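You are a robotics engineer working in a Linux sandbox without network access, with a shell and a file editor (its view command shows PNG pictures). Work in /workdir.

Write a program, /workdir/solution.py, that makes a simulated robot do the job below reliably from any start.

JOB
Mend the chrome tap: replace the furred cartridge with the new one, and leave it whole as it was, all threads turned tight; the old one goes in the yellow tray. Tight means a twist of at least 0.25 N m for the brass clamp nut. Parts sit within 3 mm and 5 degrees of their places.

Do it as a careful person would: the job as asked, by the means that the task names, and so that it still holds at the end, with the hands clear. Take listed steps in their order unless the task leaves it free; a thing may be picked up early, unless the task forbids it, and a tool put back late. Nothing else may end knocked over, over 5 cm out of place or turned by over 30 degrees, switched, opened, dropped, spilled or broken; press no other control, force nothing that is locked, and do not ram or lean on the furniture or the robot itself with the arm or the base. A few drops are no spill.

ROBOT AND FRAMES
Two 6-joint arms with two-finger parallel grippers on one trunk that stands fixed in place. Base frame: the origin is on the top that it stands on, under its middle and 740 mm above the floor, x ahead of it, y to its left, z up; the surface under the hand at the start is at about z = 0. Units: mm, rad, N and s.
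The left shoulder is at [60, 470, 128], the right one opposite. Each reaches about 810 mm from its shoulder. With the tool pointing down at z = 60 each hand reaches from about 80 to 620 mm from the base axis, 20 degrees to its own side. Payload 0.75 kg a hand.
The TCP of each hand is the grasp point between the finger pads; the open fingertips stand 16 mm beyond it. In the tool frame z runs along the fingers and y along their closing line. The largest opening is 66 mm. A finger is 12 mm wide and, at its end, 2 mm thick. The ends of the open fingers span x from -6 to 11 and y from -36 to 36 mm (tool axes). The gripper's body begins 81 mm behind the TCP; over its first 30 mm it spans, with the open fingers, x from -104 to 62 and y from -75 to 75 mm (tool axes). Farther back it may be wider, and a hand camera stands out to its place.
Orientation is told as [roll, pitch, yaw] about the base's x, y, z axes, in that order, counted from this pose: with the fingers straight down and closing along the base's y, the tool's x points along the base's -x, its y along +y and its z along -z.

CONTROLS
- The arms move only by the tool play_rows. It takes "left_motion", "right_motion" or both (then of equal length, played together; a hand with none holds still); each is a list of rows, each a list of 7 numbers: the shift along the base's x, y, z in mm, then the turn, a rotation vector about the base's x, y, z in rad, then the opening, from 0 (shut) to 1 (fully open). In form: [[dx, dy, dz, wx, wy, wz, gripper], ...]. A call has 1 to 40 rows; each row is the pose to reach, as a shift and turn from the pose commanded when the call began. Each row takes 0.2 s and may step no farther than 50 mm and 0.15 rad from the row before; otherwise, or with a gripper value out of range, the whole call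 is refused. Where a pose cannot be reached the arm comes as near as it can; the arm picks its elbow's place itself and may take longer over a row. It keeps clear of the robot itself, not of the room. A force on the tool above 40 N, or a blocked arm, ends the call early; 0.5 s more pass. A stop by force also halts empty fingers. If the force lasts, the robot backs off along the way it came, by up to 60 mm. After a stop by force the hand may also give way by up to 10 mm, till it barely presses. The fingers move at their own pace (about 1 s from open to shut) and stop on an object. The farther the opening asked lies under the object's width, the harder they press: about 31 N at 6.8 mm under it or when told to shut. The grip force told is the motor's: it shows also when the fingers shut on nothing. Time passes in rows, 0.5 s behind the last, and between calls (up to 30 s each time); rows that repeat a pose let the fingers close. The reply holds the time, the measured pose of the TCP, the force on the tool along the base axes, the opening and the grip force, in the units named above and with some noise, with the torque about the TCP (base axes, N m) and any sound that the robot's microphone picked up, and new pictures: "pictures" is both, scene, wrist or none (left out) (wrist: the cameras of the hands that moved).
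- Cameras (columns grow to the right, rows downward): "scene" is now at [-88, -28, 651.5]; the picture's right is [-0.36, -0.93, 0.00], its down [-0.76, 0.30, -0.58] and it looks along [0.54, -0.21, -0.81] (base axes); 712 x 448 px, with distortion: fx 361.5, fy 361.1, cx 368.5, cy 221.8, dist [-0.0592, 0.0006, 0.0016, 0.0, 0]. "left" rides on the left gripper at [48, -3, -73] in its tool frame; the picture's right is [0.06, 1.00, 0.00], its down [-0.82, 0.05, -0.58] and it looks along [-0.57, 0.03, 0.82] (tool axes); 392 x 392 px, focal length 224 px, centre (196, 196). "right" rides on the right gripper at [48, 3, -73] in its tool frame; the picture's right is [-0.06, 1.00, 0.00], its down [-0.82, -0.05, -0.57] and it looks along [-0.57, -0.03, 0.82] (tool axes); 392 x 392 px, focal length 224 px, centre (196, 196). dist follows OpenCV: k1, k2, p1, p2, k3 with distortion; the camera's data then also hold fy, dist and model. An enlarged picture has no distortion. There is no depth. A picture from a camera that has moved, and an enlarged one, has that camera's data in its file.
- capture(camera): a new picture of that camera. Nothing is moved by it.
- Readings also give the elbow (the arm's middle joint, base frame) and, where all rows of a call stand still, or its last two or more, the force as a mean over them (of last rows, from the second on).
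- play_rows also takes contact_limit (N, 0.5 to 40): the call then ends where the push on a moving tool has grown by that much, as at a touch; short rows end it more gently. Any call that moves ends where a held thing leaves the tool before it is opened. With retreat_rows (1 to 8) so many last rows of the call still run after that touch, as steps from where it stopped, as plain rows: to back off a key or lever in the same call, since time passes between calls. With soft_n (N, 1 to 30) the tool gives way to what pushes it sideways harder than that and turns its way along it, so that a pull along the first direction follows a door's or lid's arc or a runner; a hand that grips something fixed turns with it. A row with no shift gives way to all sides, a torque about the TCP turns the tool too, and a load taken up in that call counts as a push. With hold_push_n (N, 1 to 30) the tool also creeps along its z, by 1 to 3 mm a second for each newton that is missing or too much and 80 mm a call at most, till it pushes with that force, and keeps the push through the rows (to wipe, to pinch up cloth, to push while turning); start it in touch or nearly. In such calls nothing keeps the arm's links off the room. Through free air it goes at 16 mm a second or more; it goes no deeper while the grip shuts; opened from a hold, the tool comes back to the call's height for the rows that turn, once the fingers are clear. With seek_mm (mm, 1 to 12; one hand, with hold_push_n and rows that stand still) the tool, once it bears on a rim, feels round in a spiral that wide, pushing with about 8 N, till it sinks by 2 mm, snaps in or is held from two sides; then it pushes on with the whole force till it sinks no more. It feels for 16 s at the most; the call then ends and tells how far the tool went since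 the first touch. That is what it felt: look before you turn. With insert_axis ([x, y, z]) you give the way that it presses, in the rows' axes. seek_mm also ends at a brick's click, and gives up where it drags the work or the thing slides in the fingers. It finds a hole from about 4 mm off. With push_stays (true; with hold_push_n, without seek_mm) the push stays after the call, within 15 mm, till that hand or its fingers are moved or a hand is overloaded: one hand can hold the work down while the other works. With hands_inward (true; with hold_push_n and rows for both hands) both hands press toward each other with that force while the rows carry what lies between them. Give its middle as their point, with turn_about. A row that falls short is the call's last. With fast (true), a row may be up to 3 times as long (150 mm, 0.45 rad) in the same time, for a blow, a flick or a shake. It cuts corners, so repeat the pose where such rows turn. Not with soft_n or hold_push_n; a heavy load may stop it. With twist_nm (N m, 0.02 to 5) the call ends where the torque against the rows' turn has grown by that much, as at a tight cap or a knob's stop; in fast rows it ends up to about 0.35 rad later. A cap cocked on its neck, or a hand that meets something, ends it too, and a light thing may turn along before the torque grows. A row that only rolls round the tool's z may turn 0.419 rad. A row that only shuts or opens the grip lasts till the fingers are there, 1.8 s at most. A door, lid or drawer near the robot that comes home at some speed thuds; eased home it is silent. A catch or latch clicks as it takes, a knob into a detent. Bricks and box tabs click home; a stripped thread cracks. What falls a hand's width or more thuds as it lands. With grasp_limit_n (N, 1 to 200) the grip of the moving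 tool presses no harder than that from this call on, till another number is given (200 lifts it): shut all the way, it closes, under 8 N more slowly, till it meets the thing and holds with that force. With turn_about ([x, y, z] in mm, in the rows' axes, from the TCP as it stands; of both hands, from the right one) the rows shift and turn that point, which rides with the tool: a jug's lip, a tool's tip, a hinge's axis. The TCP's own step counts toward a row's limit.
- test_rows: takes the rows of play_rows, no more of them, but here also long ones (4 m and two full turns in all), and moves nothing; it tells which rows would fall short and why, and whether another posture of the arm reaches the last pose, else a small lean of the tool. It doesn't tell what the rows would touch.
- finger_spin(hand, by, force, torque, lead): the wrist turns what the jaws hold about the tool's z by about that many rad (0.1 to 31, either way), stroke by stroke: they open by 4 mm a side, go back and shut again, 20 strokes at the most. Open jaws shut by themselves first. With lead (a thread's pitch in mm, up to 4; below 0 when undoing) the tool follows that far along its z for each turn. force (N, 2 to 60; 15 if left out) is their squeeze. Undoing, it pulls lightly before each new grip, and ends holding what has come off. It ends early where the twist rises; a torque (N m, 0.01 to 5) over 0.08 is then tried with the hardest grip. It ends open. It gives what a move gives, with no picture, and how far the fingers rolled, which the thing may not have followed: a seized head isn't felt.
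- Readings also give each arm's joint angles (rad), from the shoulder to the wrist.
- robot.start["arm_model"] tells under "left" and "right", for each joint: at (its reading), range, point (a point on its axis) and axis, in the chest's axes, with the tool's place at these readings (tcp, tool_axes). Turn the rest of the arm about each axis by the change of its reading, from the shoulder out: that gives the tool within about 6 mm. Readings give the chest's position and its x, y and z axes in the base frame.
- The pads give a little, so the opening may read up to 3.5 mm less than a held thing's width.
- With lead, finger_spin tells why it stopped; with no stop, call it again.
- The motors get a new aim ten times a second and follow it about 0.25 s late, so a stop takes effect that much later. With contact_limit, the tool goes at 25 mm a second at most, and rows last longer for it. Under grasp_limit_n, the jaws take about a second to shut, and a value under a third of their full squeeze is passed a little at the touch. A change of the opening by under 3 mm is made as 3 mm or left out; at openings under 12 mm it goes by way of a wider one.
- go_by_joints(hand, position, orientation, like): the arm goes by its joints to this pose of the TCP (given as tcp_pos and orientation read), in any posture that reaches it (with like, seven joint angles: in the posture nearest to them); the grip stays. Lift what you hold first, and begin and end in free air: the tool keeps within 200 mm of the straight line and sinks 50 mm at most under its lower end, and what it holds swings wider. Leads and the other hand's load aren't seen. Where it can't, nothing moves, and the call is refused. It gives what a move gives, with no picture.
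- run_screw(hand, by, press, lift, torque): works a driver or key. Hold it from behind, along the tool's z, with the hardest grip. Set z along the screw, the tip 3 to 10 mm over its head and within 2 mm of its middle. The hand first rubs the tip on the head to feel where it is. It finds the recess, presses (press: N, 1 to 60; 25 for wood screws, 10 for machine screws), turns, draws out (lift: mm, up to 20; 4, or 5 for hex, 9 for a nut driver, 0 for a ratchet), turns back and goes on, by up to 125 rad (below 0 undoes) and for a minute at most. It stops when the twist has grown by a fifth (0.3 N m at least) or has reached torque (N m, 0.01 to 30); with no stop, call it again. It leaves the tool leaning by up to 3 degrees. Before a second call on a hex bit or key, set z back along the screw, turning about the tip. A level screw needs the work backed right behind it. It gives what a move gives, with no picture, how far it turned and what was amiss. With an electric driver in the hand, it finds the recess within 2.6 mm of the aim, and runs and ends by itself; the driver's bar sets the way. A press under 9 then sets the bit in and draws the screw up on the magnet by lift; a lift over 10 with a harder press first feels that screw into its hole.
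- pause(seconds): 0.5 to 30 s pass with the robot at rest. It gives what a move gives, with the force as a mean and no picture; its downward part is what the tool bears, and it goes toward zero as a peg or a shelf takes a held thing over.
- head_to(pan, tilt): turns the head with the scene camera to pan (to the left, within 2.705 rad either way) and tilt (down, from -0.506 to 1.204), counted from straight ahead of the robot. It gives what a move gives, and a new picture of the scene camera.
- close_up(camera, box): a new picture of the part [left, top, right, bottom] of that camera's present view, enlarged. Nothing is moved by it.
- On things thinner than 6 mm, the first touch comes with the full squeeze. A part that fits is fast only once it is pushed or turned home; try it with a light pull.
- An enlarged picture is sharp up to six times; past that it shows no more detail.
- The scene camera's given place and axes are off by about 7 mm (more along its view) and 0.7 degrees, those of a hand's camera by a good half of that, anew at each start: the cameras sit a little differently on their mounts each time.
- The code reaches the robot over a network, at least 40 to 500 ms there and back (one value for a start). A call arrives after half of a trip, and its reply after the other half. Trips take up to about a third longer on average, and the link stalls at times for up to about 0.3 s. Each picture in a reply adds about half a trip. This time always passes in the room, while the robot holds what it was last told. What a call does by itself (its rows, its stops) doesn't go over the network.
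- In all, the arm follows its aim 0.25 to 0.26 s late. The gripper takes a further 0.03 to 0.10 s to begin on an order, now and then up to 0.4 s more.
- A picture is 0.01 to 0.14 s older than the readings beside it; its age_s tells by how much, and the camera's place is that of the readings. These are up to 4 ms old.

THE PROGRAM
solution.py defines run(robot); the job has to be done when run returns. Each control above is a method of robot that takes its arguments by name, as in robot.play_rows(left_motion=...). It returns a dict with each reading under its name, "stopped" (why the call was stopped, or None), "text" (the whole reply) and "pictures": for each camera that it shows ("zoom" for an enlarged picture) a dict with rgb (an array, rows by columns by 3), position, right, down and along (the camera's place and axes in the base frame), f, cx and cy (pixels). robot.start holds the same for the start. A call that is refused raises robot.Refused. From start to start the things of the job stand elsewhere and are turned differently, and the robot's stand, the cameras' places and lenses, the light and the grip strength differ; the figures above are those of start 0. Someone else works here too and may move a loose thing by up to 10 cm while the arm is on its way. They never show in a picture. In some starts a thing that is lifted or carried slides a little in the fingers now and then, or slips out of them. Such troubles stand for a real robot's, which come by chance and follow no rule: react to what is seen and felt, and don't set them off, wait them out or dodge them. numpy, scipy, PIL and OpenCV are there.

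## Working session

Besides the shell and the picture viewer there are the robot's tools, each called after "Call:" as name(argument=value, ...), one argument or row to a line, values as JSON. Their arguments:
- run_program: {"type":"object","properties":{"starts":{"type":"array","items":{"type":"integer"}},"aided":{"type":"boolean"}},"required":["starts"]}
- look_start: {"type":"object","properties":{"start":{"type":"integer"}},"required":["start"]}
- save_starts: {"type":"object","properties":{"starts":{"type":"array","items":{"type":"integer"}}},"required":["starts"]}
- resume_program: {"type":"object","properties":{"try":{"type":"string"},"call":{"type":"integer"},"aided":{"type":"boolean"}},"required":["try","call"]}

Start 0 reads:
clock: 0.0
left_tcp_pos: [272.7, 93.1, 289.7]
left_orientation: [0.014, 0.009, -0.005]
left_contact_force: [0.1, -0.7, 0.0]
left_wrist_torque: [-0.01, -0.01, -0.01]
left_gripper_width: 65.9
left_grasp_force: 0.1
left_joint angles: [1.056, 0.323, 0.0, 0.923, 0.002, 1.911, 1.051]
left_elbow: [135.0, 338.0, 394.0]
right_tcp_pos: [266.2, -110.1, 289.7]
right_orientation: [-0.012, 0.009, 0.005]
right_contact_force: [-0.6, 0.6, 1.1]
right_wrist_torque: [-0.05, 0.01, -0.01]
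right_gripper_width: 65.9
right_grasp_force: 0.1
right_joint angles: [1.049, 0.243, 0.0, 1.044, 0.003, 1.871, 1.044]
right_elbow: [125.0, -357.0, 404.9]
chest position: [0.0, 0.1, 127.9]
chest axes: [[1.0, -0.0002, 0.0], [0.0002, 1.0, 0.0], [0.0, 0.0, 1.0]]
head pan, tilt: [-0.372, 0.953]
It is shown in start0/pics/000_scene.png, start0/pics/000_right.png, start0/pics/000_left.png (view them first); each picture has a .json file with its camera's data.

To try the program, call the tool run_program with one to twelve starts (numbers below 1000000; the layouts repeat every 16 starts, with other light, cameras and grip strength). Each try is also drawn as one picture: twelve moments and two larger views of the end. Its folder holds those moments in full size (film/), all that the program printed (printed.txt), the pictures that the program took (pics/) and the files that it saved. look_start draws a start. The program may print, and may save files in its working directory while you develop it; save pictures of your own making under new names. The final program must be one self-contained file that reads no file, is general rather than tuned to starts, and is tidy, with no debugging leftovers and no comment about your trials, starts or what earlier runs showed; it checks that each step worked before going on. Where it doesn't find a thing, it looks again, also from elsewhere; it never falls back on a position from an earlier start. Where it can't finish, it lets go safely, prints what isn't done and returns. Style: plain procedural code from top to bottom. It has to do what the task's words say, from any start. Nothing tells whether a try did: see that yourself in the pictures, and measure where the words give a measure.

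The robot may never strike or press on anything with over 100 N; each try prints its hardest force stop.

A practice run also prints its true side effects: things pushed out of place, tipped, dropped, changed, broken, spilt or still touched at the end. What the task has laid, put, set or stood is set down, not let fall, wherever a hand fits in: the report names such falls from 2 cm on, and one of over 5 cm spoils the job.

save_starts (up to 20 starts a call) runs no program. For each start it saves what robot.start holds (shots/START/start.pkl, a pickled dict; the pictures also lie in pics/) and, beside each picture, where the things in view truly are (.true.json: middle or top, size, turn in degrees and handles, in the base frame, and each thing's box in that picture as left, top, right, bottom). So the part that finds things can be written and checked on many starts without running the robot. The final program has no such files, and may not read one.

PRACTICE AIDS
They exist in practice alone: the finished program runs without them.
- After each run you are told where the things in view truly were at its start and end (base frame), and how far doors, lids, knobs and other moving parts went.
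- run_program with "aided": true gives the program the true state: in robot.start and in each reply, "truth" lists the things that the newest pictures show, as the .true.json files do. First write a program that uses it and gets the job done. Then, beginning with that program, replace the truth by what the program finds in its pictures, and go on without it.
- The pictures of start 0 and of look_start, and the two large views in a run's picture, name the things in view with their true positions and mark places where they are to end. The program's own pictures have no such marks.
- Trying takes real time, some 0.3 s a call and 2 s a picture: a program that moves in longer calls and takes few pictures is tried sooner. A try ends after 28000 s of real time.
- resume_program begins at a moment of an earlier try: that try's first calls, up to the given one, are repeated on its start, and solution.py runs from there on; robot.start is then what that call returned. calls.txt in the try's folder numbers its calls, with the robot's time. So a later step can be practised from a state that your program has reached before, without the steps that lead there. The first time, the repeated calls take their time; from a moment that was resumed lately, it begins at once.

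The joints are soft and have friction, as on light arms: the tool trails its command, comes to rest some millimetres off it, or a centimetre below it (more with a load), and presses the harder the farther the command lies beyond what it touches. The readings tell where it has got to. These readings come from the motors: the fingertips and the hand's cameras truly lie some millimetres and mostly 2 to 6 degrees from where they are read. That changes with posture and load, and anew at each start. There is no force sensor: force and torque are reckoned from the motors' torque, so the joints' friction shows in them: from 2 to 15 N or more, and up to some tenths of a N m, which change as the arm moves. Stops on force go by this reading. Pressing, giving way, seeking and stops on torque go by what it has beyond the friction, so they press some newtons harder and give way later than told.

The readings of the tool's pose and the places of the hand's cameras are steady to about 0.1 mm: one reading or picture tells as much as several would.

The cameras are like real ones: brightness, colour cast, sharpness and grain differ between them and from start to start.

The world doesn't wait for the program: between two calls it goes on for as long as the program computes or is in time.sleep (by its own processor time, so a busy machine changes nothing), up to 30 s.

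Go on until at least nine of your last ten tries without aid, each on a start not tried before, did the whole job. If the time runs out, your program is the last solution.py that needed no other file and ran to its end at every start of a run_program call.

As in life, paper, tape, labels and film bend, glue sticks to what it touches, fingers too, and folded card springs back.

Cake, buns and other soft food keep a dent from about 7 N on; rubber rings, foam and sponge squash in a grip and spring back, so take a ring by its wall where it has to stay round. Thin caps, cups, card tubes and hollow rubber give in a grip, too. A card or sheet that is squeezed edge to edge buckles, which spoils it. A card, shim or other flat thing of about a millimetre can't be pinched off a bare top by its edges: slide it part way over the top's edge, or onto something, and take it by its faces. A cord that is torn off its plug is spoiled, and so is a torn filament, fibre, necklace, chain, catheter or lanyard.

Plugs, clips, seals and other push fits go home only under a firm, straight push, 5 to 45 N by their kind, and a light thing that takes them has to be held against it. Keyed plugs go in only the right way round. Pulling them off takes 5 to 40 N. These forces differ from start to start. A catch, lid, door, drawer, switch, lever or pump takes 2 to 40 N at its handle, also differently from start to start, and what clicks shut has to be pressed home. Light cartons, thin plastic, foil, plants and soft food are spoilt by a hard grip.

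```bash
cd /workdir; ls -laR . | head -50; cat start0/pics/*.json; nproc; free -g; python3 -V
```

```text
.:
total 16
drwxr-xr-x  4 agent agent 4096 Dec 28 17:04 .
drwxr-xr-x 22 root  root  4096 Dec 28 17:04 ..
drwxr-xr-x  2 agent agent 4096 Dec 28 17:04 pics
drwxr-xr-x  3 agent agent 4096 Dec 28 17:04 start0

./pics:
total 8
drwxr-xr-x 2 agent agent 4096 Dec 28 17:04 .
drwxr-xr-x 4 agent agent 4096 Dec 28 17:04 ..

./start0:
total 12
drwxr-xr-x 3 agent agent 4096 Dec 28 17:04 .
drwxr-xr-x 4 agent agent 4096 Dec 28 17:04 ..
drwxr-xr-x 2 agent agent 4096 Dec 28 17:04 pics

./start0/pics:
total 984
drwxr-xr-x 2 agent agent   4096 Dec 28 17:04 .
drwxr-xr-x 3 agent agent   4096 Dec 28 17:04 ..
-rw-r--r-- 1 agent agent    193 Jan  1  1970 000_left.json
-rw-r--r-- 1 agent agent 247136 Jan  1  1970 000_left.png
-rw-r--r-- 1 agent agent    198 Jan  1  1970 000_right.json
-rw-r--r-- 1 agent agent 252040 Jan  1  1970 000_right.png
-rw-r--r-- 1 agent agent    269 Jan  1  1970 000_scene.json
-rw-r--r-- 1 agent agent 479338 Jan  1  1970 000_scene.png
{"position": [226.4, 88.1, 362.1], "right": [-0.0538, 0.9984, 0.016], "down": [0.8222, 0.0353, 0.5682], "along": [0.5668, 0.0437, -0.8227], "f": 223.8, "cx": 196.0, "cy": 196.0, "age_s": 0.041}{"position": [218.0, -106.3, 364.3], "right": [0.0552, 0.9984, -0.0105], "down": [0.8227, -0.0396, 0.5672], "along": [0.5658, -0.0399, -0.8236], "f": 223.8, "cx": 196.0, "cy": 196.0, "age_s": 0.032}{"position": [-88.0, -28.0, 651.5], "right": [-0.363, -0.9318, 0.0], "down": [-0.7594, 0.2959, -0.5794], "along": [0.5399, -0.2103, -0.815], "f": 361.5, "cx": 368.5, "cy": 221.8, "fy": 361.1, "dist": [-0.0592, 0.0006, 0.0016, 0.0, 0], "model": "radial", "age_s": 0.018}2
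               total        used        free      shared  buff/cache   available
Mem:               3           0           3           0           0           3
Swap:              0           0           0
Python 3.13.15
```

View /workdir/start0/pics/000_scene.png

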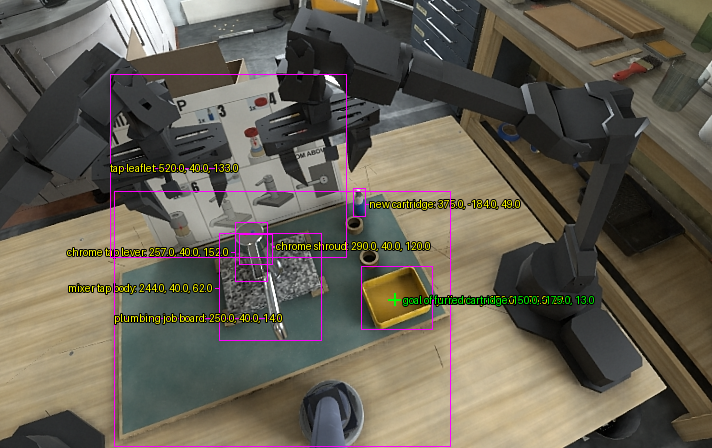

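View /workdir/start0/pics/000_right.png

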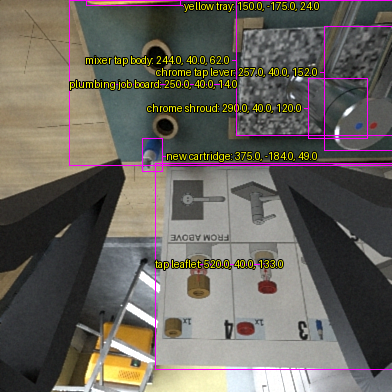

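View /workdir/start0/pics/000_left.png

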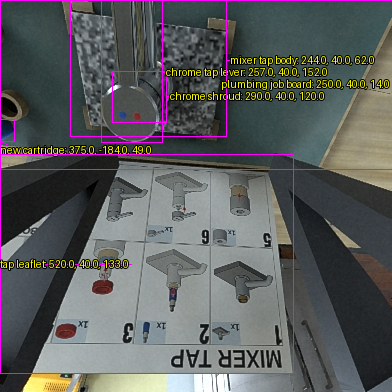

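Call:
save_starts(
  starts=[0,1,2,3,4,5,6,7,8,9,10,11,12,13,14,15],
)

```text
shots/0: start.pkl, pics/000_scene.true.json, pics/000_right.true.json, pics/000_left.true.json
shots/1: start.pkl, pics/000_scene.true.json, pics/000_right.true.json, pics/000_left.true.json
shots/2: start.pkl, pics/000_scene.true.json, pics/000_right.true.json, pics/000_left.true.json
shots/3: start.pkl, pics/000_scene.true.json, pics/000_right.true.json, pics/000_left.true.json
shots/4: start.pkl, pics/000_scene.true.json, pics/000_right.true.json, pics/000_left.true.json
shots/5: start.pkl, pics/000_scene.true.json, pics/000_right.true.json, pics/000_left.true.json
shots/6: start.pkl, pics/000_scene.true.json, pics/000_right.true.json, pics/000_left.true.json
shots/7: start.pkl, pics/000_scene.true.json, pics/000_right.true.json, pics/000_left.true.json
shots/8: start.pkl, pics/000_scene.true.json, pics/000_right.true.json, pics/000_left.true.json
shots/9: start.pkl, pics/000_scene.true.json, pics/000_right.true.json, pics/000_left.true.json
shots/10: start.pkl, pics/000_scene.true.json, pics/000_right.true.json, pics/000_left.true.json
shots/11: start.pkl, pics/000_scene.true.json, pics/000_right.true.json, pics/000_left.true.json
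shots/12: start.pkl, pics/000_scene.true.json, pics/000_right.true.json, pics/000_left.true.json
shots/13: start.pkl, pics/000_scene.true.json, pics/000_right.true.json, pics/000_left.true.json
shots/14: start.pkl, pics/000_scene.true.json, pics/000_right.true.json, pics/000_left.true.json
shots/15: start.pkl, pics/000_scene.true.json, pics/000_right.true.json, pics/000_left.true.json
```

Call:
look_start(
  start=1,
)

```text
clock: 0.0
left_tcp_pos: [275.9, 84.6, 289.2]
left_orientation: [0.016, 0.007, -0.005]
left_contact_force: [0.1, 0.7, -0.6]
left_wrist_torque: [-0.02, -0.03, -0.04]
left_gripper_width: 65.9
left_grasp_force: 0.1
left_joint angles: [1.061, 0.365, 0.0, 0.86, 0.0, 1.934, 1.056]
left_elbow: [140.0, 327.9, 387.1]
right_tcp_pos: [254.9, -135.2, 312.6]
right_orientation: [-0.012, 0.008, 0.005]
right_contact_force: [0.6, -0.4, -0.7]
right_wrist_torque: [-0.02, -0.01, 0.0]
right_gripper_width: 65.9
right_grasp_force: 0.1
right_joint angles: [1.044, 0.161, 0.0, 1.079, 0.002, 1.918, 1.038]
right_elbow: [114.1, -377.9, 415.0]
chest position: [-0.0, -0.2, 128.1]
chest axes: [[1.0, -0.0002, 0.0], [0.0002, 1.0, 0.0], [0.0, 0.0, 1.0]]
head pan, tilt: [-0.155, 1.042]
pictures: runs/002_start1/pics/000_scene.png, runs/002_start1/pics/000_right.png, runs/002_start1/pics/000_left.png
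```

```bash
cd /workdir; ls -R shots/0 runs; cat shots/0/pics/000_scene.true.json; echo; python3 -c "
import pickle
d=pickle.load(open('shots/0/start.pkl','rb'))
for k,v in d.items():
    if k=='pictures':
        for c,p in v.items(): print(c,{a:(b if a!='rgb' else b.shape) for a,b in p.items()})
    else: print(k,repr(v))
"
```

```text
runs:
002_start1

runs/002_start1:
pics

runs/002_start1/pics:
000_left.json
000_left.png
000_right.json
000_right.png
000_scene.json
000_scene.png

shots/0:
pics
start.pkl

shots/0/pics:
000_left.json
000_left.png
000_left.true.json
000_right.json
000_right.png
000_right.true.json
000_scene.json
000_scene.png
000_scene.true.json
{"time_s": 0.0, "things": [{"name": "new cartridge", "centre": [375.0, -184.0, 49.0], "size": [25.0, 25.0, 80.0], "yaw": 120.0, "tilt": 0, "foot_top_z": [9.0, 89.0], "box": [353, 188, 365, 216]}, {"name": "chrome shroud", "centre": [290.0, 40.0, 120.0], "size": [50.0, 50.0, 38.0], "yaw": -90.0, "tilt": 0, "foot_top_z": [101.0, 139.0], "box": [239, 234, 272, 264]}, {"name": "chrome tap lever", "centre": [257.0, 40.0, 152.0], "size": [48.0, 114.0, 26.0], "yaw": -90.0, "tilt": 0, "foot_top_z": [139.0, 165.0], "box": [235, 222, 267, 281]}, {"name": "yellow tray", "top": [150.0, -175.0, 13.0], "size": [100.0, 80.0], "yaw": -90.0}, {"name": "mixer tap body", "centre": [244.0, 40.0, 62.0], "size": [180.0, 223.0, 105.0], "yaw": -90.0, "tilt": 0, "foot_top_z": [9.0, 114.0], "box": [219, 233, 321, 340]}, {"name": "plumbing job board", "centre": [250.0, 40.0, 14.0], "size": [600.0, 330.0, 27.0], "yaw": -90.0, "tilt": 0, "foot_top_z": [0.0, 27.0], "box": [114, 191, 450, 446]}, {"name": "yellow tray", "centre": [150.0, -175.0, 24.0], "size": [110.0, 90.0, 30.0], "yaw": -90.0, "tilt": 0, "foot_top_z": [9.0, 39.0], "box": [361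, 266, 432, 329]}, {"name": "tap leaflet", "centre": [520.0, 40.0, 133.0], "size": [420.0, 193.0, 265.0], "yaw": -90.0, "tilt": 0, "foot_top_z": [0.0, 265.0], "box": [110, 74, 346, 257]}]}
stopped None
text 'clock: 0.0\nleft_tcp_pos: [272.7, 93.1, 289.7]\nleft_orientation: [0.014, 0.009, -0.005]\nleft_contact_force: [0.1, -0.7, 0.0]\nleft_wrist_torque: [-0.01, -0.01, -0.01]\nleft_gripper_width: 65.9\nleft_grasp_force: 0.1\nleft_joint angles: [1.056, 0.323, 0.0, 0.923, 0.002, 1.911, 1.051]\nleft_elbow: [135.0, 338.0, 394.0]\nright_tcp_pos: [266.2, -110.1, 289.7]\nright_orientation: [-0.012, 0.009, 0.005]\nright_contact_force: [-0.6, 0.6, 1.1]\nright_wrist_torque: [-0.05, 0.01, -0.01]\nright_gripper_width: 65.9\nright_grasp_force: 0.1\nright_joint angles: [1.049, 0.243, 0.0, 1.044, 0.003, 1.871, 1.044]\nright_elbow: [125.0, -357.0, 404.9]\nchest position: [0.0, 0.1, 127.9]\nchest axes: [[1.0, -0.0002, 0.0], [0.0002, 1.0, 0.0], [0.0, 0.0, 1.0]]\nhead pan, tilt: [-0.372, 0.953]'
clock 0.0
left_tcp_pos [272.7, 93.1, 289.7]
left_orientation [0.014, 0.009, -0.005]
left_contact_force [0.1, -0.7, 0.0]
left_wrist_torque [-0.01, -0.01, -0.01]
left_gripper_width 65.9
left_grasp_force 0.1
left_joint angles [1.056, 0.323, 0.0, 0.923, 0.002, 1.911, 1.051]
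left_elbow [135.0, 338.0, 394.0]
right_tcp_pos [266.2, -110.1, 289.7]
right_orientation [-0.012, 0.009, 0.005]
right_contact_force [-0.6, 0.6, 1.1]
right_wrist_torque [-0.05, 0.01, -0.01]
right_gripper_width 65.9
right_grasp_force 0.1
right_joint angles [1.049, 0.243, 0.0, 1.044, 0.003, 1.871, 1.044]
right_elbow [125.0, -357.0, 404.9]
chest position [0.0, 0.1, 127.9]
chest axes [[1.0, -0.0002, 0.0], [0.0002, 1.0, 0.0], [0.0, 0.0, 1.0]]
head pan, tilt [-0.372, 0.953]
scene {'position': array([-88. , -28. , 651.5]), 'right': array([-0.363 , -0.9318,  0.    ]), 'down': array([-0.7594,  0.2959, -0.5794]), 'along': array([ 0.5399, -0.2103, -0.815 ]), 'f': 361.5, 'cx': 368.5, 'cy': 221.8, 'fy': 361.1, 'dist': array([-0.0592,  0.0006,  0.0016,  0.    ,  0.    ]), 'model': 'radial', 'age_s': 0.018, 'rgb': (448, 712, 3)}
right {'position': array([ 218. , -106.3,  364.3]), 'right': array([ 0.0552,  0.9984, -0.0105]), 'down': array([ 0.8227, -0.0396,  0.5672]), 'along': array([ 0.5658, -0.0399, -0.8236]), 'f': 223.8, 'cx': 196.0, 'cy': 196.0, 'age_s': 0.032, 'rgb': (392, 392, 3)}
left {'position': array([226.4,  88.1, 362.1]), 'right': array([-0.0538,  0.9984,  0.016 ]), 'down': array([0.8222, 0.0353, 0.5682]), 'along': array([ 0.5668,  0.0437, -0.8227]), 'f': 223.8, 'cx': 196.0, 'cy': 196.0, 'age_s': 0.041, 'rgb': (392, 392, 3)}
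arm_model {'left': {'at': [1.05627, 0.32236, 0.00017, 0.92415, 0.00105, 1.91131, 1.05104], 'range': [[-3.05433, 3.05433], [-1.81514, 1.22173], [0.0, 0.0], [0.03491, 3.10669], [-3.05433, 3.05433], [-1.8326, 2.19911], [-3.05433, 3.05433]], 'point': [[60.0, 470.0, -48.0], [60.0, 470.0, 0.0], [60.0, 470.0, 0.0], [134.6, 338.1, 265.7], [227.9, 173.1, 329.4], [274.5, 90.5, 361.3], [273.6, 92.0, 256.6]], 'axis': [[0.0, 0.0, -1.0], [0.8705, 0.4921, 0.0], [0.0, 0.0, 0.0], [0.8705, 0.4921, 0.0], [-0.4665, 0.8252, -0.3186], [0.8707, 0.4918, -0.001], [0.0089, -0.0137, 0.9999]], 'slides': [False, False, False, False, False, False, False], 'tcp': [272.8, 93.3, 161.6], 'tool_axes': [[-1.0, 0.0047, 0.0082], [0.0048, 0.9999, 0.0136], [-0.0081, 0.0137, -0.9999]]}, 'right': {'at': [1.04947, 0.24278, 0.0, 1.04283, 0.00279, 1.87117, 1.04406], 'range': [[-3.05433, 3.05433], [-1.81514, 1.22173], [0.0, 0.0], [0.03491, 3.10669], [-3.05433, 3.05433], [-1.8326, 2.19911], [-3.05433, 3.05433]], 'point': [[60.0, -470.0, -48.0], [60.0, -470.0, 0.0], [60.0, -470.0, 0.0], [124.7, -357.4, 276.9], [220.3, -190.9, 333.2], [268.1, -107.7, 361.3], [267.1, -109.0, 256.6]], 'axis': [[0.0, 0.0, 1.0], [-0.8671, 0.4981, 0.0], [0.0, 0.0, 0.0], [-0.8671, 0.4981, 0.0], [0.478, 0.8321, 0.2813], [-0.8675, 0.4974, 0.0026], [-0.0098, -0.0118, -0.9999]], 'slides': [False, False, False, False, False, False, False], 'tcp': [266.2, -110.1, 161.6], 'tool_axes': [[-0.9999, -0.0054, 0.0091], [-0.0055, 0.9999, -0.0118], [-0.009, -0.0118, -0.9999]]}}
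```

```bash
cd /workdir; python3 -c "
from PIL import Image
for g in range(2):
    W=Image.new('RGB',(712*2,448*4))
    for i in range(8):
        W.paste(Image.open(f'shots/{g*8+i}/pics/000_scene.png'),((i%2)*712,(i//2)*448))
    W.save(f'pics/m{g}.png')
"
python3 - <<E
import json
for i in range(16):
    d=json.load(open(f'/workdir/shots/{i}/pics/000_scene.true.json'))
    print(i, d if i<0 else '')
    for t in (d if isinstance(d,list) else d.get('things',d)):
        print('   ',t)
E
```

```text
0 
    {'name': 'new cartridge', 'centre': [375.0, -184.0, 49.0], 'size': [25.0, 25.0, 80.0], 'yaw': 120.0, 'tilt': 0, 'foot_top_z': [9.0, 89.0], 'box': [353, 188, 365, 216]}
    {'name': 'chrome shroud', 'centre': [290.0, 40.0, 120.0], 'size': [50.0, 50.0, 38.0], 'yaw': -90.0, 'tilt': 0, 'foot_top_z': [101.0, 139.0], 'box': [239, 234, 272, 264]}
    {'name': 'chrome tap lever', 'centre': [257.0, 40.0, 152.0], 'size': [48.0, 114.0, 26.0], 'yaw': -90.0, 'tilt': 0, 'foot_top_z': [139.0, 165.0], 'box': [235, 222, 267, 281]}
    {'name': 'yellow tray', 'top': [150.0, -175.0, 13.0], 'size': [100.0, 80.0], 'yaw': -90.0}
    {'name': 'mixer tap body', 'centre': [244.0, 40.0, 62.0], 'size': [180.0, 223.0, 105.0], 'yaw': -90.0, 'tilt': 0, 'foot_top_z': [9.0, 114.0], 'box': [219, 233, 321, 340]}
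    {'name': 'plumbing job board', 'centre': [250.0, 40.0, 14.0], 'size': [600.0, 330.0, 27.0], 'yaw': -90.0, 'tilt': 0, 'foot_top_z': [0.0, 27.0], 'box': [114, 191, 450, 446]}
    {'name': 'yellow tray', 'centre': [150.0, -175.0, 24.0], 'size': [110.0, 90.0, 30.0], 'yaw': -90.0, 'tilt': 0, 'foot_top_z': [9.0, 39.0], 'box': [361, 266, 432, 329]}
    {'name': 'tap leaflet', 'centre': [520.0, 40.0, 133.0], 'size': [420.0, 193.0, 265.0], 'yaw': -90.0, 'tilt': 0, 'foot_top_z': [0.0, 265.0], 'box': [110, 74, 346, 257]}
1 
    {'name': 'new cartridge', 'centre': [405.0, -91.0, 49.0], 'size': [25.0, 25.0, 80.0], 'yaw': 173.0, 'tilt': 0, 'foot_top_z': [9.0, 89.0], 'box': [370, 137, 383, 169]}
    {'name': 'chrome shroud', 'centre': [390.0, 40.0, 120.0], 'size': [50.0, 50.0, 38.0], 'yaw': -90.0, 'tilt': 0, 'foot_top_z': [101.0, 139.0], 'box': [288, 131, 320, 160]}
    {'name': 'chrome tap lever', 'centre': [357.0, 40.0, 152.0], 'size': [48.0, 114.0, 26.0], 'yaw': -90.0, 'tilt': 0, 'foot_top_z': [139.0, 165.0], 'box': [287, 115, 318, 170]}
    {'name': 'yellow tray', 'top': [250.0, -175.0, 13.0], 'size': [100.0, 80.0], 'yaw': -90.0}
    {'name': 'mixer tap body', 'centre': [344.0, 40.0, 62.0], 'size': [180.0, 223.0, 105.0], 'yaw': -90.0, 'tilt': 0, 'foot_top_z': [9.0, 114.0], 'box': [265, 144, 363, 235]}
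    {'name': 'yellow tray', 'centre': [250.0, -175.0, 24.0], 'size': [110.0, 90.0, 30.0], 'yaw': -90.0, 'tilt': 0, 'foot_top_z': [9.0, 39.0], 'box': [403, 192, 473, 248]}
    {'name': 'plumbing job board', 'centre': [350.0, 40.0, 14.0], 'size': [600.0, 330.0, 27.0], 'yaw': -90.0, 'tilt': 0, 'foot_top_z': [0.0, 27.0], 'box': [151, 117, 490, 303]}
    {'name': 'tap leaflet', 'centre': [624.0, 48.0, 133.0], 'size': [420.0, 193.0, 265.0], 'yaw': -90.0, 'tilt': 0, 'foot_top_z': [0.0, 265.0], 'box': [174, -27, 399, 147]}
2 
    {'name': 'new cartridge', 'centre': [485.0, -90.0, 49.0], 'size': [25.0, 25.0, 80.0], 'yaw': -7.0, 'tilt': 0, 'foot_top_z': [9.0, 89.0], 'box': [317, 188, 331, 219]}
    {'name': 'chrome shroud', 'centre': [390.0, 40.0, 120.0], 'size': [50.0, 50.0, 38.0], 'yaw': -90.0, 'tilt': 0, 'foot_top_z': [101.0, 139.0], 'box': [241, 217, 274, 247]}
    {'name': 'chrome tap lever', 'centre': [357.0, 40.0, 152.0], 'size': [48.0, 114.0, 26.0], 'yaw': -90.0, 'tilt': 0, 'foot_top_z': [139.0, 165.0], 'box': [237, 203, 269, 259]}
    {'name': 'yellow tray', 'top': [250.0, -175.0, 13.0], 'size': [100.0, 80.0], 'yaw': -90.0}
    {'name': 'yellow tray', 'centre': [250.0, -175.0, 24.0], 'size': [110.0, 90.0, 30.0], 'yaw': -90.0, 'tilt': 0, 'foot_top_z': [9.0, 39.0], 'box': [362, 265, 434, 326]}
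    {'name': 'mixer tap body', 'centre': [344.0, 40.0, 62.0], 'size': [180.0, 223.0, 105.0], 'yaw': -90.0, 'tilt': 0, 'foot_top_z': [9.0, 114.0], 'box': [220, 225, 322, 325]}
    {'name': 'green work shorts', 'centre': [111.0, 795.0, 33.0], 'corners': [[229.0, 733.0, 10.0], [146.0, 916.0, 1.0], [-10.0, 769.0, 1.0], [96.0, 660.0, 7.0]], 'top_z': 123.0, 'own_corners': [[59.0, 803.0, 1.0], [64.0, 686.0, 1.0], [172.0, 672.0, 3.0], [199.0, 821.0, 3.0]], 'lies_open': 0.18, 'neck': [127.0, 716.0, 1.0]}
    {'name': 'plumbing job board', 'centre': [350.0, 40.0, 14.0], 'size': [600.0, 330.0, 27.0], 'yaw': -90.0, 'tilt': 0, 'foot_top_z': [0.0, 27.0], 'box': [95, 191, 453, 419]}
    {'name': 'tap leaflet', 'centre': [620.0, 40.0, 133.0], 'size': [420.0, 193.0, 265.0], 'yaw': -90.0, 'tilt': 0, 'foot_top_z': [0.0, 265.0], 'box': [113, 58, 356, 239]}
3 
    {'name': 'new cartridge', 'centre': [335.0, -122.0, 49.0], 'size': [25.0, 25.0, 80.0], 'yaw': -19.0, 'tilt': 0, 'foot_top_z': [9.0, 89.0], 'box': [463, 200, 481, 227]}
    {'name': 'chrome shroud', 'centre': [390.0, 40.0, 120.0], 'size': [50.0, 50.0, 38.0], 'yaw': -90.0, 'tilt': 0, 'foot_top_z': [101.0, 139.0], 'box': [387, 149, 414, 175]}
    {'name': 'chrome tap lever', 'centre': [357.0, 40.0, 152.0], 'size': [48.0, 114.0, 26.0], 'yaw': -90.0, 'tilt': 0, 'foot_top_z': [139.0, 165.0], 'box': [388, 134, 415, 182]}
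    {'name': 'yellow tray', 'top': [250.0, -175.0, 13.0], 'size': [100.0, 80.0], 'yaw': -90.0}
    {'name': 'yellow tray', 'centre': [250.0, -175.0, 24.0], 'size': [110.0, 90.0, 30.0], 'yaw': -90.0, 'tilt': 0, 'foot_top_z': [9.0, 39.0], 'box': [466, 234, 528, 288]}
    {'name': 'mixer tap body', 'centre': [344.0, 40.0, 62.0], 'size': [180.0, 223.0, 105.0], 'yaw': -90.0, 'tilt': 0, 'foot_top_z': [9.0, 114.0], 'box': [352, 160, 441, 242]}
    {'name': 'plumbing job board', 'centre': [350.0, 40.0, 14.0], 'size': [600.0, 330.0, 27.0], 'yaw': -90.0, 'tilt': 0, 'foot_top_z': [0.0, 27.0], 'box': [237, 137, 539, 304]}
    {'name': 'tap leaflet', 'centre': [620.0, 40.0, 133.0], 'size': [420.0, 193.0, 265.0], 'yaw': -90.0, 'tilt': 0, 'foot_top_z': [0.0, 265.0], 'box': [322, 8, 526, 164]}
4 
    {'name': 'new cartridge', 'centre': [456.0, -102.0, 49.0], 'size': [25.0, 25.0, 80.0], 'yaw': -109.0, 'tilt': 0, 'foot_top_z': [9.0, 89.0], 'box': [380, 169, 392, 199]}
    {'name': 'chrome shroud', 'centre': [390.0, 40.0, 120.0], 'size': [50.0, 50.0, 38.0], 'yaw': -90.0, 'tilt': 0, 'foot_top_z': [101.0, 139.0], 'box': [299, 180, 329, 206]}
    {'name': 'chrome tap lever', 'centre': [357.0, 40.0, 152.0], 'size': [48.0, 114.0, 26.0], 'yaw': -90.0, 'tilt': 0, 'foot_top_z': [139.0, 165.0], 'box': [298, 163, 327, 215]}
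    {'name': 'yellow tray', 'top': [250.0, -175.0, 13.0], 'size': [100.0, 80.0], 'yaw': -90.0}
    {'name': 'yellow tray', 'centre': [250.0, -175.0, 24.0], 'size': [110.0, 90.0, 30.0], 'yaw': -90.0, 'tilt': 0, 'foot_top_z': [9.0, 39.0], 'box': [405, 246, 473, 298]}
    {'name': 'mixer tap body', 'centre': [344.0, 40.0, 62.0], 'size': [180.0, 223.0, 105.0], 'yaw': -90.0, 'tilt': 0, 'foot_top_z': [9.0, 114.0], 'box': [274, 192, 367, 280]}
    {'name': 'plumbing job board', 'centre': [350.0, 40.0, 14.0], 'size': [600.0, 330.0, 27.0], 'yaw': -90.0, 'tilt': 0, 'foot_top_z': [0.0, 27.0], 'box': [152, 172, 489, 335]}
    {'name': 'tap leaflet', 'centre': [620.0, 40.0, 133.0], 'size': [420.0, 193.0, 265.0], 'yaw': -90.0, 'tilt': 0, 'foot_top_z': [0.0, 265.0], 'box': [205, 31, 410, 186]}
5 
    {'name': 'new cartridge', 'centre': [370.0, -169.0, 49.0], 'size': [25.0, 25.0, 80.0], 'yaw': -136.0, 'tilt': 0, 'foot_top_z': [9.0, 89.0], 'box': [370, 120, 383, 153]}
    {'name': 'chrome shroud', 'centre': [290.0, -10.0, 120.0], 'size': [50.0, 50.0, 38.0], 'yaw': -90.0, 'tilt': 0, 'foot_top_z': [101.0, 139.0], 'box': [280, 153, 315, 184]}
    {'name': 'chrome tap lever', 'centre': [257.0, -10.0, 152.0], 'size': [48.0, 114.0, 26.0], 'yaw': -90.0, 'tilt': 0, 'foot_top_z': [139.0, 165.0], 'box': [277, 136, 311, 199]}
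    {'name': 'yellow tray', 'top': [150.0, -225.0, 13.0], 'size': [100.0, 80.0], 'yaw': -90.0}
    {'name': 'mixer tap body', 'centre': [244.0, -10.0, 62.0], 'size': [180.0, 223.0, 105.0], 'yaw': -90.0, 'tilt': 0, 'foot_top_z': [9.0, 114.0], 'box': [253, 156, 362, 265]}
    {'name': 'yellow tray', 'centre': [150.0, -225.0, 24.0], 'size': [110.0, 90.0, 30.0], 'yaw': -90.0, 'tilt': 0, 'foot_top_z': [9.0, 39.0], 'box': [406, 201, 481, 265]}
    {'name': 'plumbing job board', 'centre': [250.0, -10.0, 14.0], 'size': [600.0, 330.0, 27.0], 'yaw': -90.0, 'tilt': 0, 'foot_top_z': [0.0, 27.0], 'box': [148, 119, 498, 354]}
    {'name': 'tap leaflet', 'centre': [520.0, -10.0, 133.0], 'size': [420.0, 193.0, 265.0], 'yaw': -90.0, 'tilt': 0, 'foot_top_z': [0.0, 265.0], 'box': [121, -26, 392, 172]}
6 
    {'name': 'new cartridge', 'centre': [453.0, -109.0, 49.0], 'size': [25.0, 25.0, 80.0], 'yaw': -140.0, 'tilt': 0, 'foot_top_z': [9.0, 89.0], 'box': [326, 192, 337, 219]}
    {'name': 'chrome shroud', 'centre': [390.0, 40.0, 120.0], 'size': [50.0, 50.0, 38.0], 'yaw': -90.0, 'tilt': 0, 'foot_top_z': [101.0, 139.0], 'box': [249, 209, 278, 236]}
    {'name': 'chrome tap lever', 'centre': [357.0, 40.0, 152.0], 'size': [48.0, 114.0, 26.0], 'yaw': -90.0, 'tilt': 0, 'foot_top_z': [139.0, 165.0], 'box': [246, 198, 274, 245]}
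    {'name': 'yellow tray', 'top': [250.0, -175.0, 13.0], 'size': [100.0, 80.0], 'yaw': -90.0}
    {'name': 'yellow tray', 'centre': [250.0, -175.0, 24.0], 'size': [110.0, 90.0, 30.0], 'yaw': -90.0, 'tilt': 0, 'foot_top_z': [9.0, 39.0], 'box': [356, 248, 418, 302]}
    {'name': 'mixer tap body', 'centre': [344.0, 40.0, 62.0], 'size': [180.0, 223.0, 105.0], 'yaw': -90.0, 'tilt': 0, 'foot_top_z': [9.0, 114.0], 'box': [231, 216, 321, 302]}
    {'name': 'plumbing job board', 'centre': [350.0, 40.0, 14.0], 'size': [600.0, 330.0, 27.0], 'yaw': -90.0, 'tilt': 0, 'foot_top_z': [0.0, 27.0], 'box': [127, 185, 435, 388]}
    {'name': 'tap leaflet', 'centre': [620.0, 40.0, 133.0], 'size': [420.0, 193.0, 265.0], 'yaw': -90.0, 'tilt': 0, 'foot_top_z': [0.0, 265.0], 'box': [155, 70, 349, 231]}
7 
    {'name': 'new cartridge', 'centre': [358.0, -104.0, 49.0], 'size': [25.0, 25.0, 80.0], 'yaw': -118.0, 'tilt': 0, 'foot_top_z': [9.0, 89.0], 'box': [386, 194, 400, 224]}
    {'name': 'chrome shroud', 'centre': [390.0, 40.0, 120.0], 'size': [50.0, 50.0, 38.0], 'yaw': -90.0, 'tilt': 0, 'foot_top_z': [101.0, 139.0], 'box': [300, 169, 330, 195]}
    {'name': 'chrome tap lever', 'centre': [357.0, 40.0, 152.0], 'size': [48.0, 114.0, 26.0], 'yaw': -90.0, 'tilt': 0, 'foot_top_z': [139.0, 165.0], 'box': [299, 153, 328, 205]}
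    {'name': 'yellow tray', 'top': [250.0, -175.0, 13.0], 'size': [100.0, 80.0], 'yaw': -90.0}
    {'name': 'yellow tray', 'centre': [250.0, -175.0, 24.0], 'size': [110.0, 90.0, 30.0], 'yaw': -90.0, 'tilt': 0, 'foot_top_z': [9.0, 39.0], 'box': [406, 233, 473, 285]}
    {'name': 'mixer tap body', 'centre': [344.0, 40.0, 62.0], 'size': [180.0, 223.0, 105.0], 'yaw': -90.0, 'tilt': 0, 'foot_top_z': [9.0, 114.0], 'box': [276, 181, 368, 268]}
    {'name': 'plumbing job board', 'centre': [350.0, 40.0, 14.0], 'size': [600.0, 330.0, 27.0], 'yaw': -90.0, 'tilt': 0, 'foot_top_z': [0.0, 27.0], 'box': [157, 159, 489, 325]}
    {'name': 'tap leaflet', 'centre': [620.0, 40.0, 133.0], 'size': [420.0, 193.0, 265.0], 'yaw': -90.0, 'tilt': 0, 'foot_top_z': [0.0, 265.0], 'box': [205, 20, 410, 177]}
8 
    {'name': 'new cartridge', 'centre': [364.0, -189.0, 49.0], 'size': [25.0, 25.0, 80.0], 'yaw': -81.0, 'tilt': 0, 'foot_top_z': [9.0, 89.0], 'box': [355, 229, 366, 254]}
    {'name': 'chrome shroud', 'centre': [390.0, 40.0, 120.0], 'size': [50.0, 50.0, 38.0], 'yaw': -90.0, 'tilt': 0, 'foot_top_z': [101.0, 139.0], 'box': [238, 231, 267, 257]}
    {'name': 'chrome tap lever', 'centre': [357.0, 40.0, 152.0], 'size': [48.0, 114.0, 26.0], 'yaw': -90.0, 'tilt': 0, 'foot_top_z': [139.0, 165.0], 'box': [235, 221, 263, 267]}
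    {'name': 'yellow tray', 'top': [250.0, -175.0, 13.0], 'size': [100.0, 80.0], 'yaw': -90.0}
    {'name': 'yellow tray', 'centre': [250.0, -175.0, 24.0], 'size': [110.0, 90.0, 30.0], 'yaw': -90.0, 'tilt': 0, 'foot_top_z': [9.0, 39.0], 'box': [343, 262, 403, 315]}
    {'name': 'mixer tap body', 'centre': [344.0, 40.0, 62.0], 'size': [180.0, 223.0, 105.0], 'yaw': -90.0, 'tilt': 0, 'foot_top_z': [9.0, 114.0], 'box': [221, 235, 309, 322]}
    {'name': 'plumbing job board', 'centre': [350.0, 40.0, 14.0], 'size': [600.0, 330.0, 27.0], 'yaw': -90.0, 'tilt': 0, 'foot_top_z': [0.0, 27.0], 'box': [119, 203, 420, 417]}
    {'name': 'tap leaflet', 'centre': [625.0, 46.0, 133.0], 'size': [420.0, 193.0, 265.0], 'yaw': -90.0, 'tilt': 0, 'foot_top_z': [0.0, 265.0], 'box': [130, 95, 331, 255]}
9 
    {'name': 'new cartridge', 'centre': [377.0, -180.0, 49.0], 'size': [25.0, 25.0, 80.0], 'yaw': -136.0, 'tilt': 0, 'foot_top_z': [9.0, 89.0], 'box': [420, 182, 435, 215]}
    {'name': 'chrome shroud', 'centre': [390.0, 40.0, 120.0], 'size': [50.0, 50.0, 38.0], 'yaw': -90.0, 'tilt': 0, 'foot_top_z': [101.0, 139.0], 'box': [286, 169, 319, 199]}
    {'name': 'chrome tap lever', 'centre': [357.0, 40.0, 152.0], 'size': [48.0, 114.0, 26.0], 'yaw': -90.0, 'tilt': 0, 'foot_top_z': [139.0, 165.0], 'box': [285, 152, 316, 209]}
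    {'name': 'yellow tray', 'top': [250.0, -175.0, 13.0], 'size': [100.0, 80.0], 'yaw': -90.0}
    {'name': 'mixer tap body', 'centre': [344.0, 40.0, 62.0], 'size': [180.0, 223.0, 105.0], 'yaw': -90.0, 'tilt': 0, 'foot_top_z': [9.0, 114.0], 'box': [261, 182, 362, 280]}
    {'name': 'yellow tray', 'centre': [250.0, -175.0, 24.0], 'size': [110.0, 90.0, 30.0], 'yaw': -90.0, 'tilt': 0, 'foot_top_z': [9.0, 39.0], 'box': [405, 235, 479, 295]}
    {'name': 'plumbing job board', 'centre': [350.0, 40.0, 14.0], 'size': [600.0, 330.0, 27.0], 'yaw': -90.0, 'tilt': 0, 'foot_top_z': [0.0, 27.0], 'box': [132, 156, 497, 348]}
    {'name': 'tap leaflet', 'centre': [620.0, 40.0, 133.0], 'size': [420.0, 193.0, 265.0], 'yaw': -90.0, 'tilt': 0, 'foot_top_z': [0.0, 265.0], 'box': [180, 4, 406, 183]}
10 
    {'name': 'new cartridge', 'centre': [364.0, -102.0, 49.0], 'size': [25.0, 25.0, 80.0], 'yaw': 15.0, 'tilt': 0, 'foot_top_z': [9.0, 89.0], 'box': [450, 143, 468, 172]}
    {'name': 'chrome shroud', 'centre': [390.0, 40.0, 120.0], 'size': [50.0, 50.0, 38.0], 'yaw': -90.0, 'tilt': 0, 'foot_top_z': [101.0, 139.0], 'box': [381, 105, 408, 128]}
    {'name': 'chrome tap lever', 'centre': [357.0, 40.0, 152.0], 'size': [48.0, 114.0, 26.0], 'yaw': -90.0, 'tilt': 0, 'foot_top_z': [139.0, 165.0], 'box': [381, 84, 409, 136]}
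    {'name': 'yellow tray', 'top': [250.0, -175.0, 13.0], 'size': [100.0, 80.0], 'yaw': -90.0}
    {'name': 'yellow tray', 'centre': [250.0, -175.0, 24.0], 'size': [110.0, 90.0, 30.0], 'yaw': -90.0, 'tilt': 0, 'foot_top_z': [9.0, 39.0], 'box': [459, 191, 522, 247]}
    {'name': 'mixer tap body', 'centre': [344.0, 40.0, 62.0], 'size': [180.0, 223.0, 105.0], 'yaw': -90.0, 'tilt': 0, 'foot_top_z': [9.0, 114.0], 'box': [342, 113, 436, 198]}
    {'name': 'plumbing job board', 'centre': [350.0, 40.0, 14.0], 'size': [600.0, 330.0, 27.0], 'yaw': -90.0, 'tilt': 0, 'foot_top_z': [0.0, 27.0], 'box': [224, 88, 531, 262]}
    {'name': 'tap leaflet', 'centre': [620.0, 40.0, 133.0], 'size': [420.0, 193.0, 265.0], 'yaw': -90.0, 'tilt': 0, 'foot_top_z': [0.0, 265.0], 'box': [311, -30, 534, 119]}
11 
    {'name': 'new cartridge', 'centre': [486.0, -128.0, 49.0], 'size': [25.0, 25.0, 80.0], 'yaw': -165.0, 'tilt': 0, 'foot_top_z': [9.0, 89.0], 'box': [307, 181, 319, 206]}
    {'name': 'chrome shroud', 'centre': [390.0, 40.0, 120.0], 'size': [50.0, 50.0, 38.0], 'yaw': -90.0, 'tilt': 0, 'foot_top_z': [101.0, 139.0], 'box': [230, 213, 259, 239]}
    {'name': 'chrome tap lever', 'centre': [357.0, 40.0, 152.0], 'size': [48.0, 114.0, 26.0], 'yaw': -90.0, 'tilt': 0, 'foot_top_z': [139.0, 165.0], 'box': [226, 203, 254, 249]}
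    {'name': 'yellow tray', 'top': [250.0, -175.0, 13.0], 'size': [100.0, 80.0], 'yaw': -90.0}
    {'name': 'yellow tray', 'centre': [250.0, -175.0, 24.0], 'size': [110.0, 90.0, 30.0], 'yaw': -90.0, 'tilt': 0, 'foot_top_z': [9.0, 39.0], 'box': [337, 241, 396, 294]}
    {'name': 'mixer tap body', 'centre': [344.0, 40.0, 62.0], 'size': [180.0, 223.0, 105.0], 'yaw': -90.0, 'tilt': 0, 'foot_top_z': [9.0, 114.0], 'box': [214, 217, 304, 303]}
    {'name': 'plumbing job board', 'centre': [350.0, 40.0, 14.0], 'size': [600.0, 330.0, 27.0], 'yaw': -90.0, 'tilt': 0, 'foot_top_z': [0.0, 27.0], 'box': [122, 182, 414, 399]}
    {'name': 'tap leaflet', 'centre': [620.0, 40.0, 133.0], 'size': [420.0, 193.0, 265.0], 'yaw': -90.0, 'tilt': 0, 'foot_top_z': [0.0, 265.0], 'box': [135, 76, 326, 241]}
12 
    {'name': 'new cartridge', 'centre': [358.0, -132.0, 49.0], 'size': [25.0, 25.0, 80.0], 'yaw': -4.0, 'tilt': 0, 'foot_top_z': [9.0, 89.0], 'box': [368, 169, 380, 195]}
    {'name': 'chrome shroud', 'centre': [290.0, 40.0, 120.0], 'size': [50.0, 50.0, 38.0], 'yaw': -90.0, 'tilt': 0, 'foot_top_z': [101.0, 139.0], 'box': [282, 189, 310, 214]}
    {'name': 'chrome tap lever', 'centre': [257.0, 40.0, 152.0], 'size': [48.0, 114.0, 26.0], 'yaw': -90.0, 'tilt': 0, 'foot_top_z': [139.0, 165.0], 'box': [280, 175, 308, 229]}
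    {'name': 'yellow tray', 'top': [150.0, -175.0, 13.0], 'size': [100.0, 80.0], 'yaw': -90.0}
    {'name': 'mixer tap body', 'centre': [244.0, 40.0, 62.0], 'size': [180.0, 223.0, 105.0], 'yaw': -90.0, 'tilt': 0, 'foot_top_z': [9.0, 114.0], 'box': [263, 193, 349, 285]}
    {'name': 'plumbing job board', 'centre': [250.0, 40.0, 14.0], 'size': [600.0, 330.0, 27.0], 'yaw': -90.0, 'tilt': 0, 'foot_top_z': [0.0, 27.0], 'box': [159, 166, 463, 349]}
    {'name': 'tap leaflet', 'centre': [524.0, 37.0, 133.0], 'size': [420.0, 193.0, 265.0], 'yaw': -91.0, 'tilt': 0, 'foot_top_z': [0.0, 265.0], 'box': [177, 36, 384, 194]}
    {'name': 'yellow tray', 'centre': [150.0, -175.0, 24.0], 'size': [110.0, 90.0, 30.0], 'yaw': -90.0, 'tilt': 0, 'foot_top_z': [9.0, 39.0], 'box': [385, 238, 448, 290]}
13 
    {'name': 'new cartridge', 'centre': [477.0, -98.0, 49.0], 'size': [25.0, 25.0, 80.0], 'yaw': -63.0, 'tilt': 0, 'foot_top_z': [9.0, 89.0], 'box': [268, 161, 284, 185]}
    {'name': 'chrome shroud', 'centre': [390.0, 40.0, 120.0], 'size': [50.0, 50.0, 38.0], 'yaw': -90.0, 'tilt': 0, 'foot_top_z': [101.0, 139.0], 'box': [186, 188, 223, 219]}
    {'name': 'chrome tap lever', 'centre': [357.0, 40.0, 152.0], 'size': [48.0, 114.0, 26.0], 'yaw': -90.0, 'tilt': 0, 'foot_top_z': [139.0, 165.0], 'box': [181, 174, 216, 231]}
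    {'name': 'yellow tray', 'top': [250.0, -175.0, 13.0], 'size': [100.0, 80.0], 'yaw': -90.0}
    {'name': 'yellow tray', 'centre': [250.0, -175.0, 24.0], 'size': [110.0, 90.0, 30.0], 'yaw': -90.0, 'tilt': 0, 'foot_top_z': [9.0, 39.0], 'box': [319, 215, 391, 279]}
    {'name': 'mixer tap body', 'centre': [344.0, 40.0, 62.0], 'size': [180.0, 223.0, 105.0], 'yaw': -90.0, 'tilt': 0, 'foot_top_z': [9.0, 114.0], 'box': [169, 191, 278, 294]}
    {'name': 'plumbing job board', 'centre': [350.0, 40.0, 14.0], 'size': [600.0, 330.0, 27.0], 'yaw': -90.0, 'tilt': 0, 'foot_top_z': [0.0, 27.0], 'box': [64, 146, 412, 415]}
    {'name': 'tap leaflet', 'centre': [621.0, 49.0, 133.0], 'size': [420.0, 193.0, 265.0], 'yaw': -90.0, 'tilt': 0, 'foot_top_z': [0.0, 265.0], 'box': [26, 12, 300, 227]}
14 
    {'name': 'new cartridge', 'centre': [390.0, -106.0, 49.0], 'size': [25.0, 25.0, 80.0], 'yaw': -72.0, 'tilt': 0, 'foot_top_z': [9.0, 89.0], 'box': [476, 180, 494, 206]}
    {'name': 'chrome shroud', 'centre': [390.0, 40.0, 120.0], 'size': [50.0, 50.0, 38.0], 'yaw': -90.0, 'tilt': 0, 'foot_top_z': [101.0, 139.0], 'box': [414, 146, 441, 170]}
    {'name': 'chrome tap lever', 'centre': [357.0, 40.0, 152.0], 'size': [48.0, 114.0, 26.0], 'yaw': -90.0, 'tilt': 0, 'foot_top_z': [139.0, 165.0], 'box': [416, 131, 443, 176]}
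    {'name': 'yellow tray', 'top': [250.0, -175.0, 13.0], 'size': [100.0, 80.0], 'yaw': -90.0}
    {'name': 'yellow tray', 'centre': [250.0, -175.0, 24.0], 'size': [110.0, 90.0, 30.0], 'yaw': -90.0, 'tilt': 0, 'foot_top_z': [9.0, 39.0], 'box': [477, 232, 538, 288]}
    {'name': 'mixer tap body', 'centre': [344.0, 40.0, 62.0], 'size': [180.0, 223.0, 105.0], 'yaw': -90.0, 'tilt': 0, 'foot_top_z': [9.0, 114.0], 'box': [377, 153, 464, 230]}
    {'name': 'plumbing job board', 'centre': [350.0, 40.0, 14.0], 'size': [600.0, 330.0, 27.0], 'yaw': -90.0, 'tilt': 0, 'foot_top_z': [0.0, 27.0], 'box': [269, 126, 549, 305]}
    {'name': 'tap leaflet', 'centre': [620.0, 40.0, 133.0], 'size': [420.0, 193.0, 265.0], 'yaw': -90.0, 'tilt': 0, 'foot_top_z': [0.0, 265.0], 'box': [359, 11, 563, 170]}
15 
    {'name': 'new cartridge', 'centre': [367.0, -124.0, 49.0], 'size': [25.0, 25.0, 80.0], 'yaw': -20.0, 'tilt': 0, 'foot_top_z': [9.0, 89.0], 'box': [413, 169, 429, 201]}
    {'name': 'chrome shroud', 'centre': [390.0, 40.0, 120.0], 'size': [50.0, 50.0, 38.0], 'yaw': -90.0, 'tilt': 0, 'foot_top_z': [101.0, 139.0], 'box': [313, 142, 344, 170]}
    {'name': 'chrome tap lever', 'centre': [357.0, 40.0, 152.0], 'size': [48.0, 114.0, 26.0], 'yaw': -90.0, 'tilt': 0, 'foot_top_z': [139.0, 165.0], 'box': [312, 123, 342, 179]}
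    {'name': 'yellow tray', 'top': [250.0, -175.0, 13.0], 'size': [100.0, 80.0], 'yaw': -90.0}
    {'name': 'yellow tray', 'centre': [250.0, -175.0, 24.0], 'size': [110.0, 90.0, 30.0], 'yaw': -90.0, 'tilt': 0, 'foot_top_z': [9.0, 39.0], 'box': [423, 218, 494, 272]}
    {'name': 'mixer tap body', 'centre': [344.0, 40.0, 62.0], 'size': [180.0, 223.0, 105.0], 'yaw': -90.0, 'tilt': 0, 'foot_top_z': [9.0, 114.0], 'box': [284, 157, 383, 248]}
    {'name': 'plumbing job board', 'centre': [350.0, 40.0, 14.0], 'size': [600.0, 330.0, 27.0], 'yaw': -90.0, 'tilt': 0, 'foot_top_z': [0.0, 27.0], 'box': [156, 139, 511, 298]}
    {'name': 'green work shorts', 'centre': [111.0, 795.0, 33.0], 'corners': [[229.0, 732.0, 10.0], [146.0, 916.0, 1.0], [-10.0, 769.0, 1.0], [96.0, 660.0, 7.0]], 'top_z': 123.0, 'own_corners': [[59.0, 803.0, 1.0], [64.0, 686.0, 1.0], [172.0, 672.0, 3.0], [199.0, 821.0, 3.0]], 'lies_open': 0.18, 'neck': [128.0, 716.0, 1.0]}
    {'name': 'tap leaflet', 'centre': [623.0, 23.0, 133.0], 'size': [420.0, 193.0, 265.0], 'yaw': -90.0, 'tilt': 0, 'foot_top_z': [0.0, 265.0], 'box': [215, -20, 441, 145]}
```

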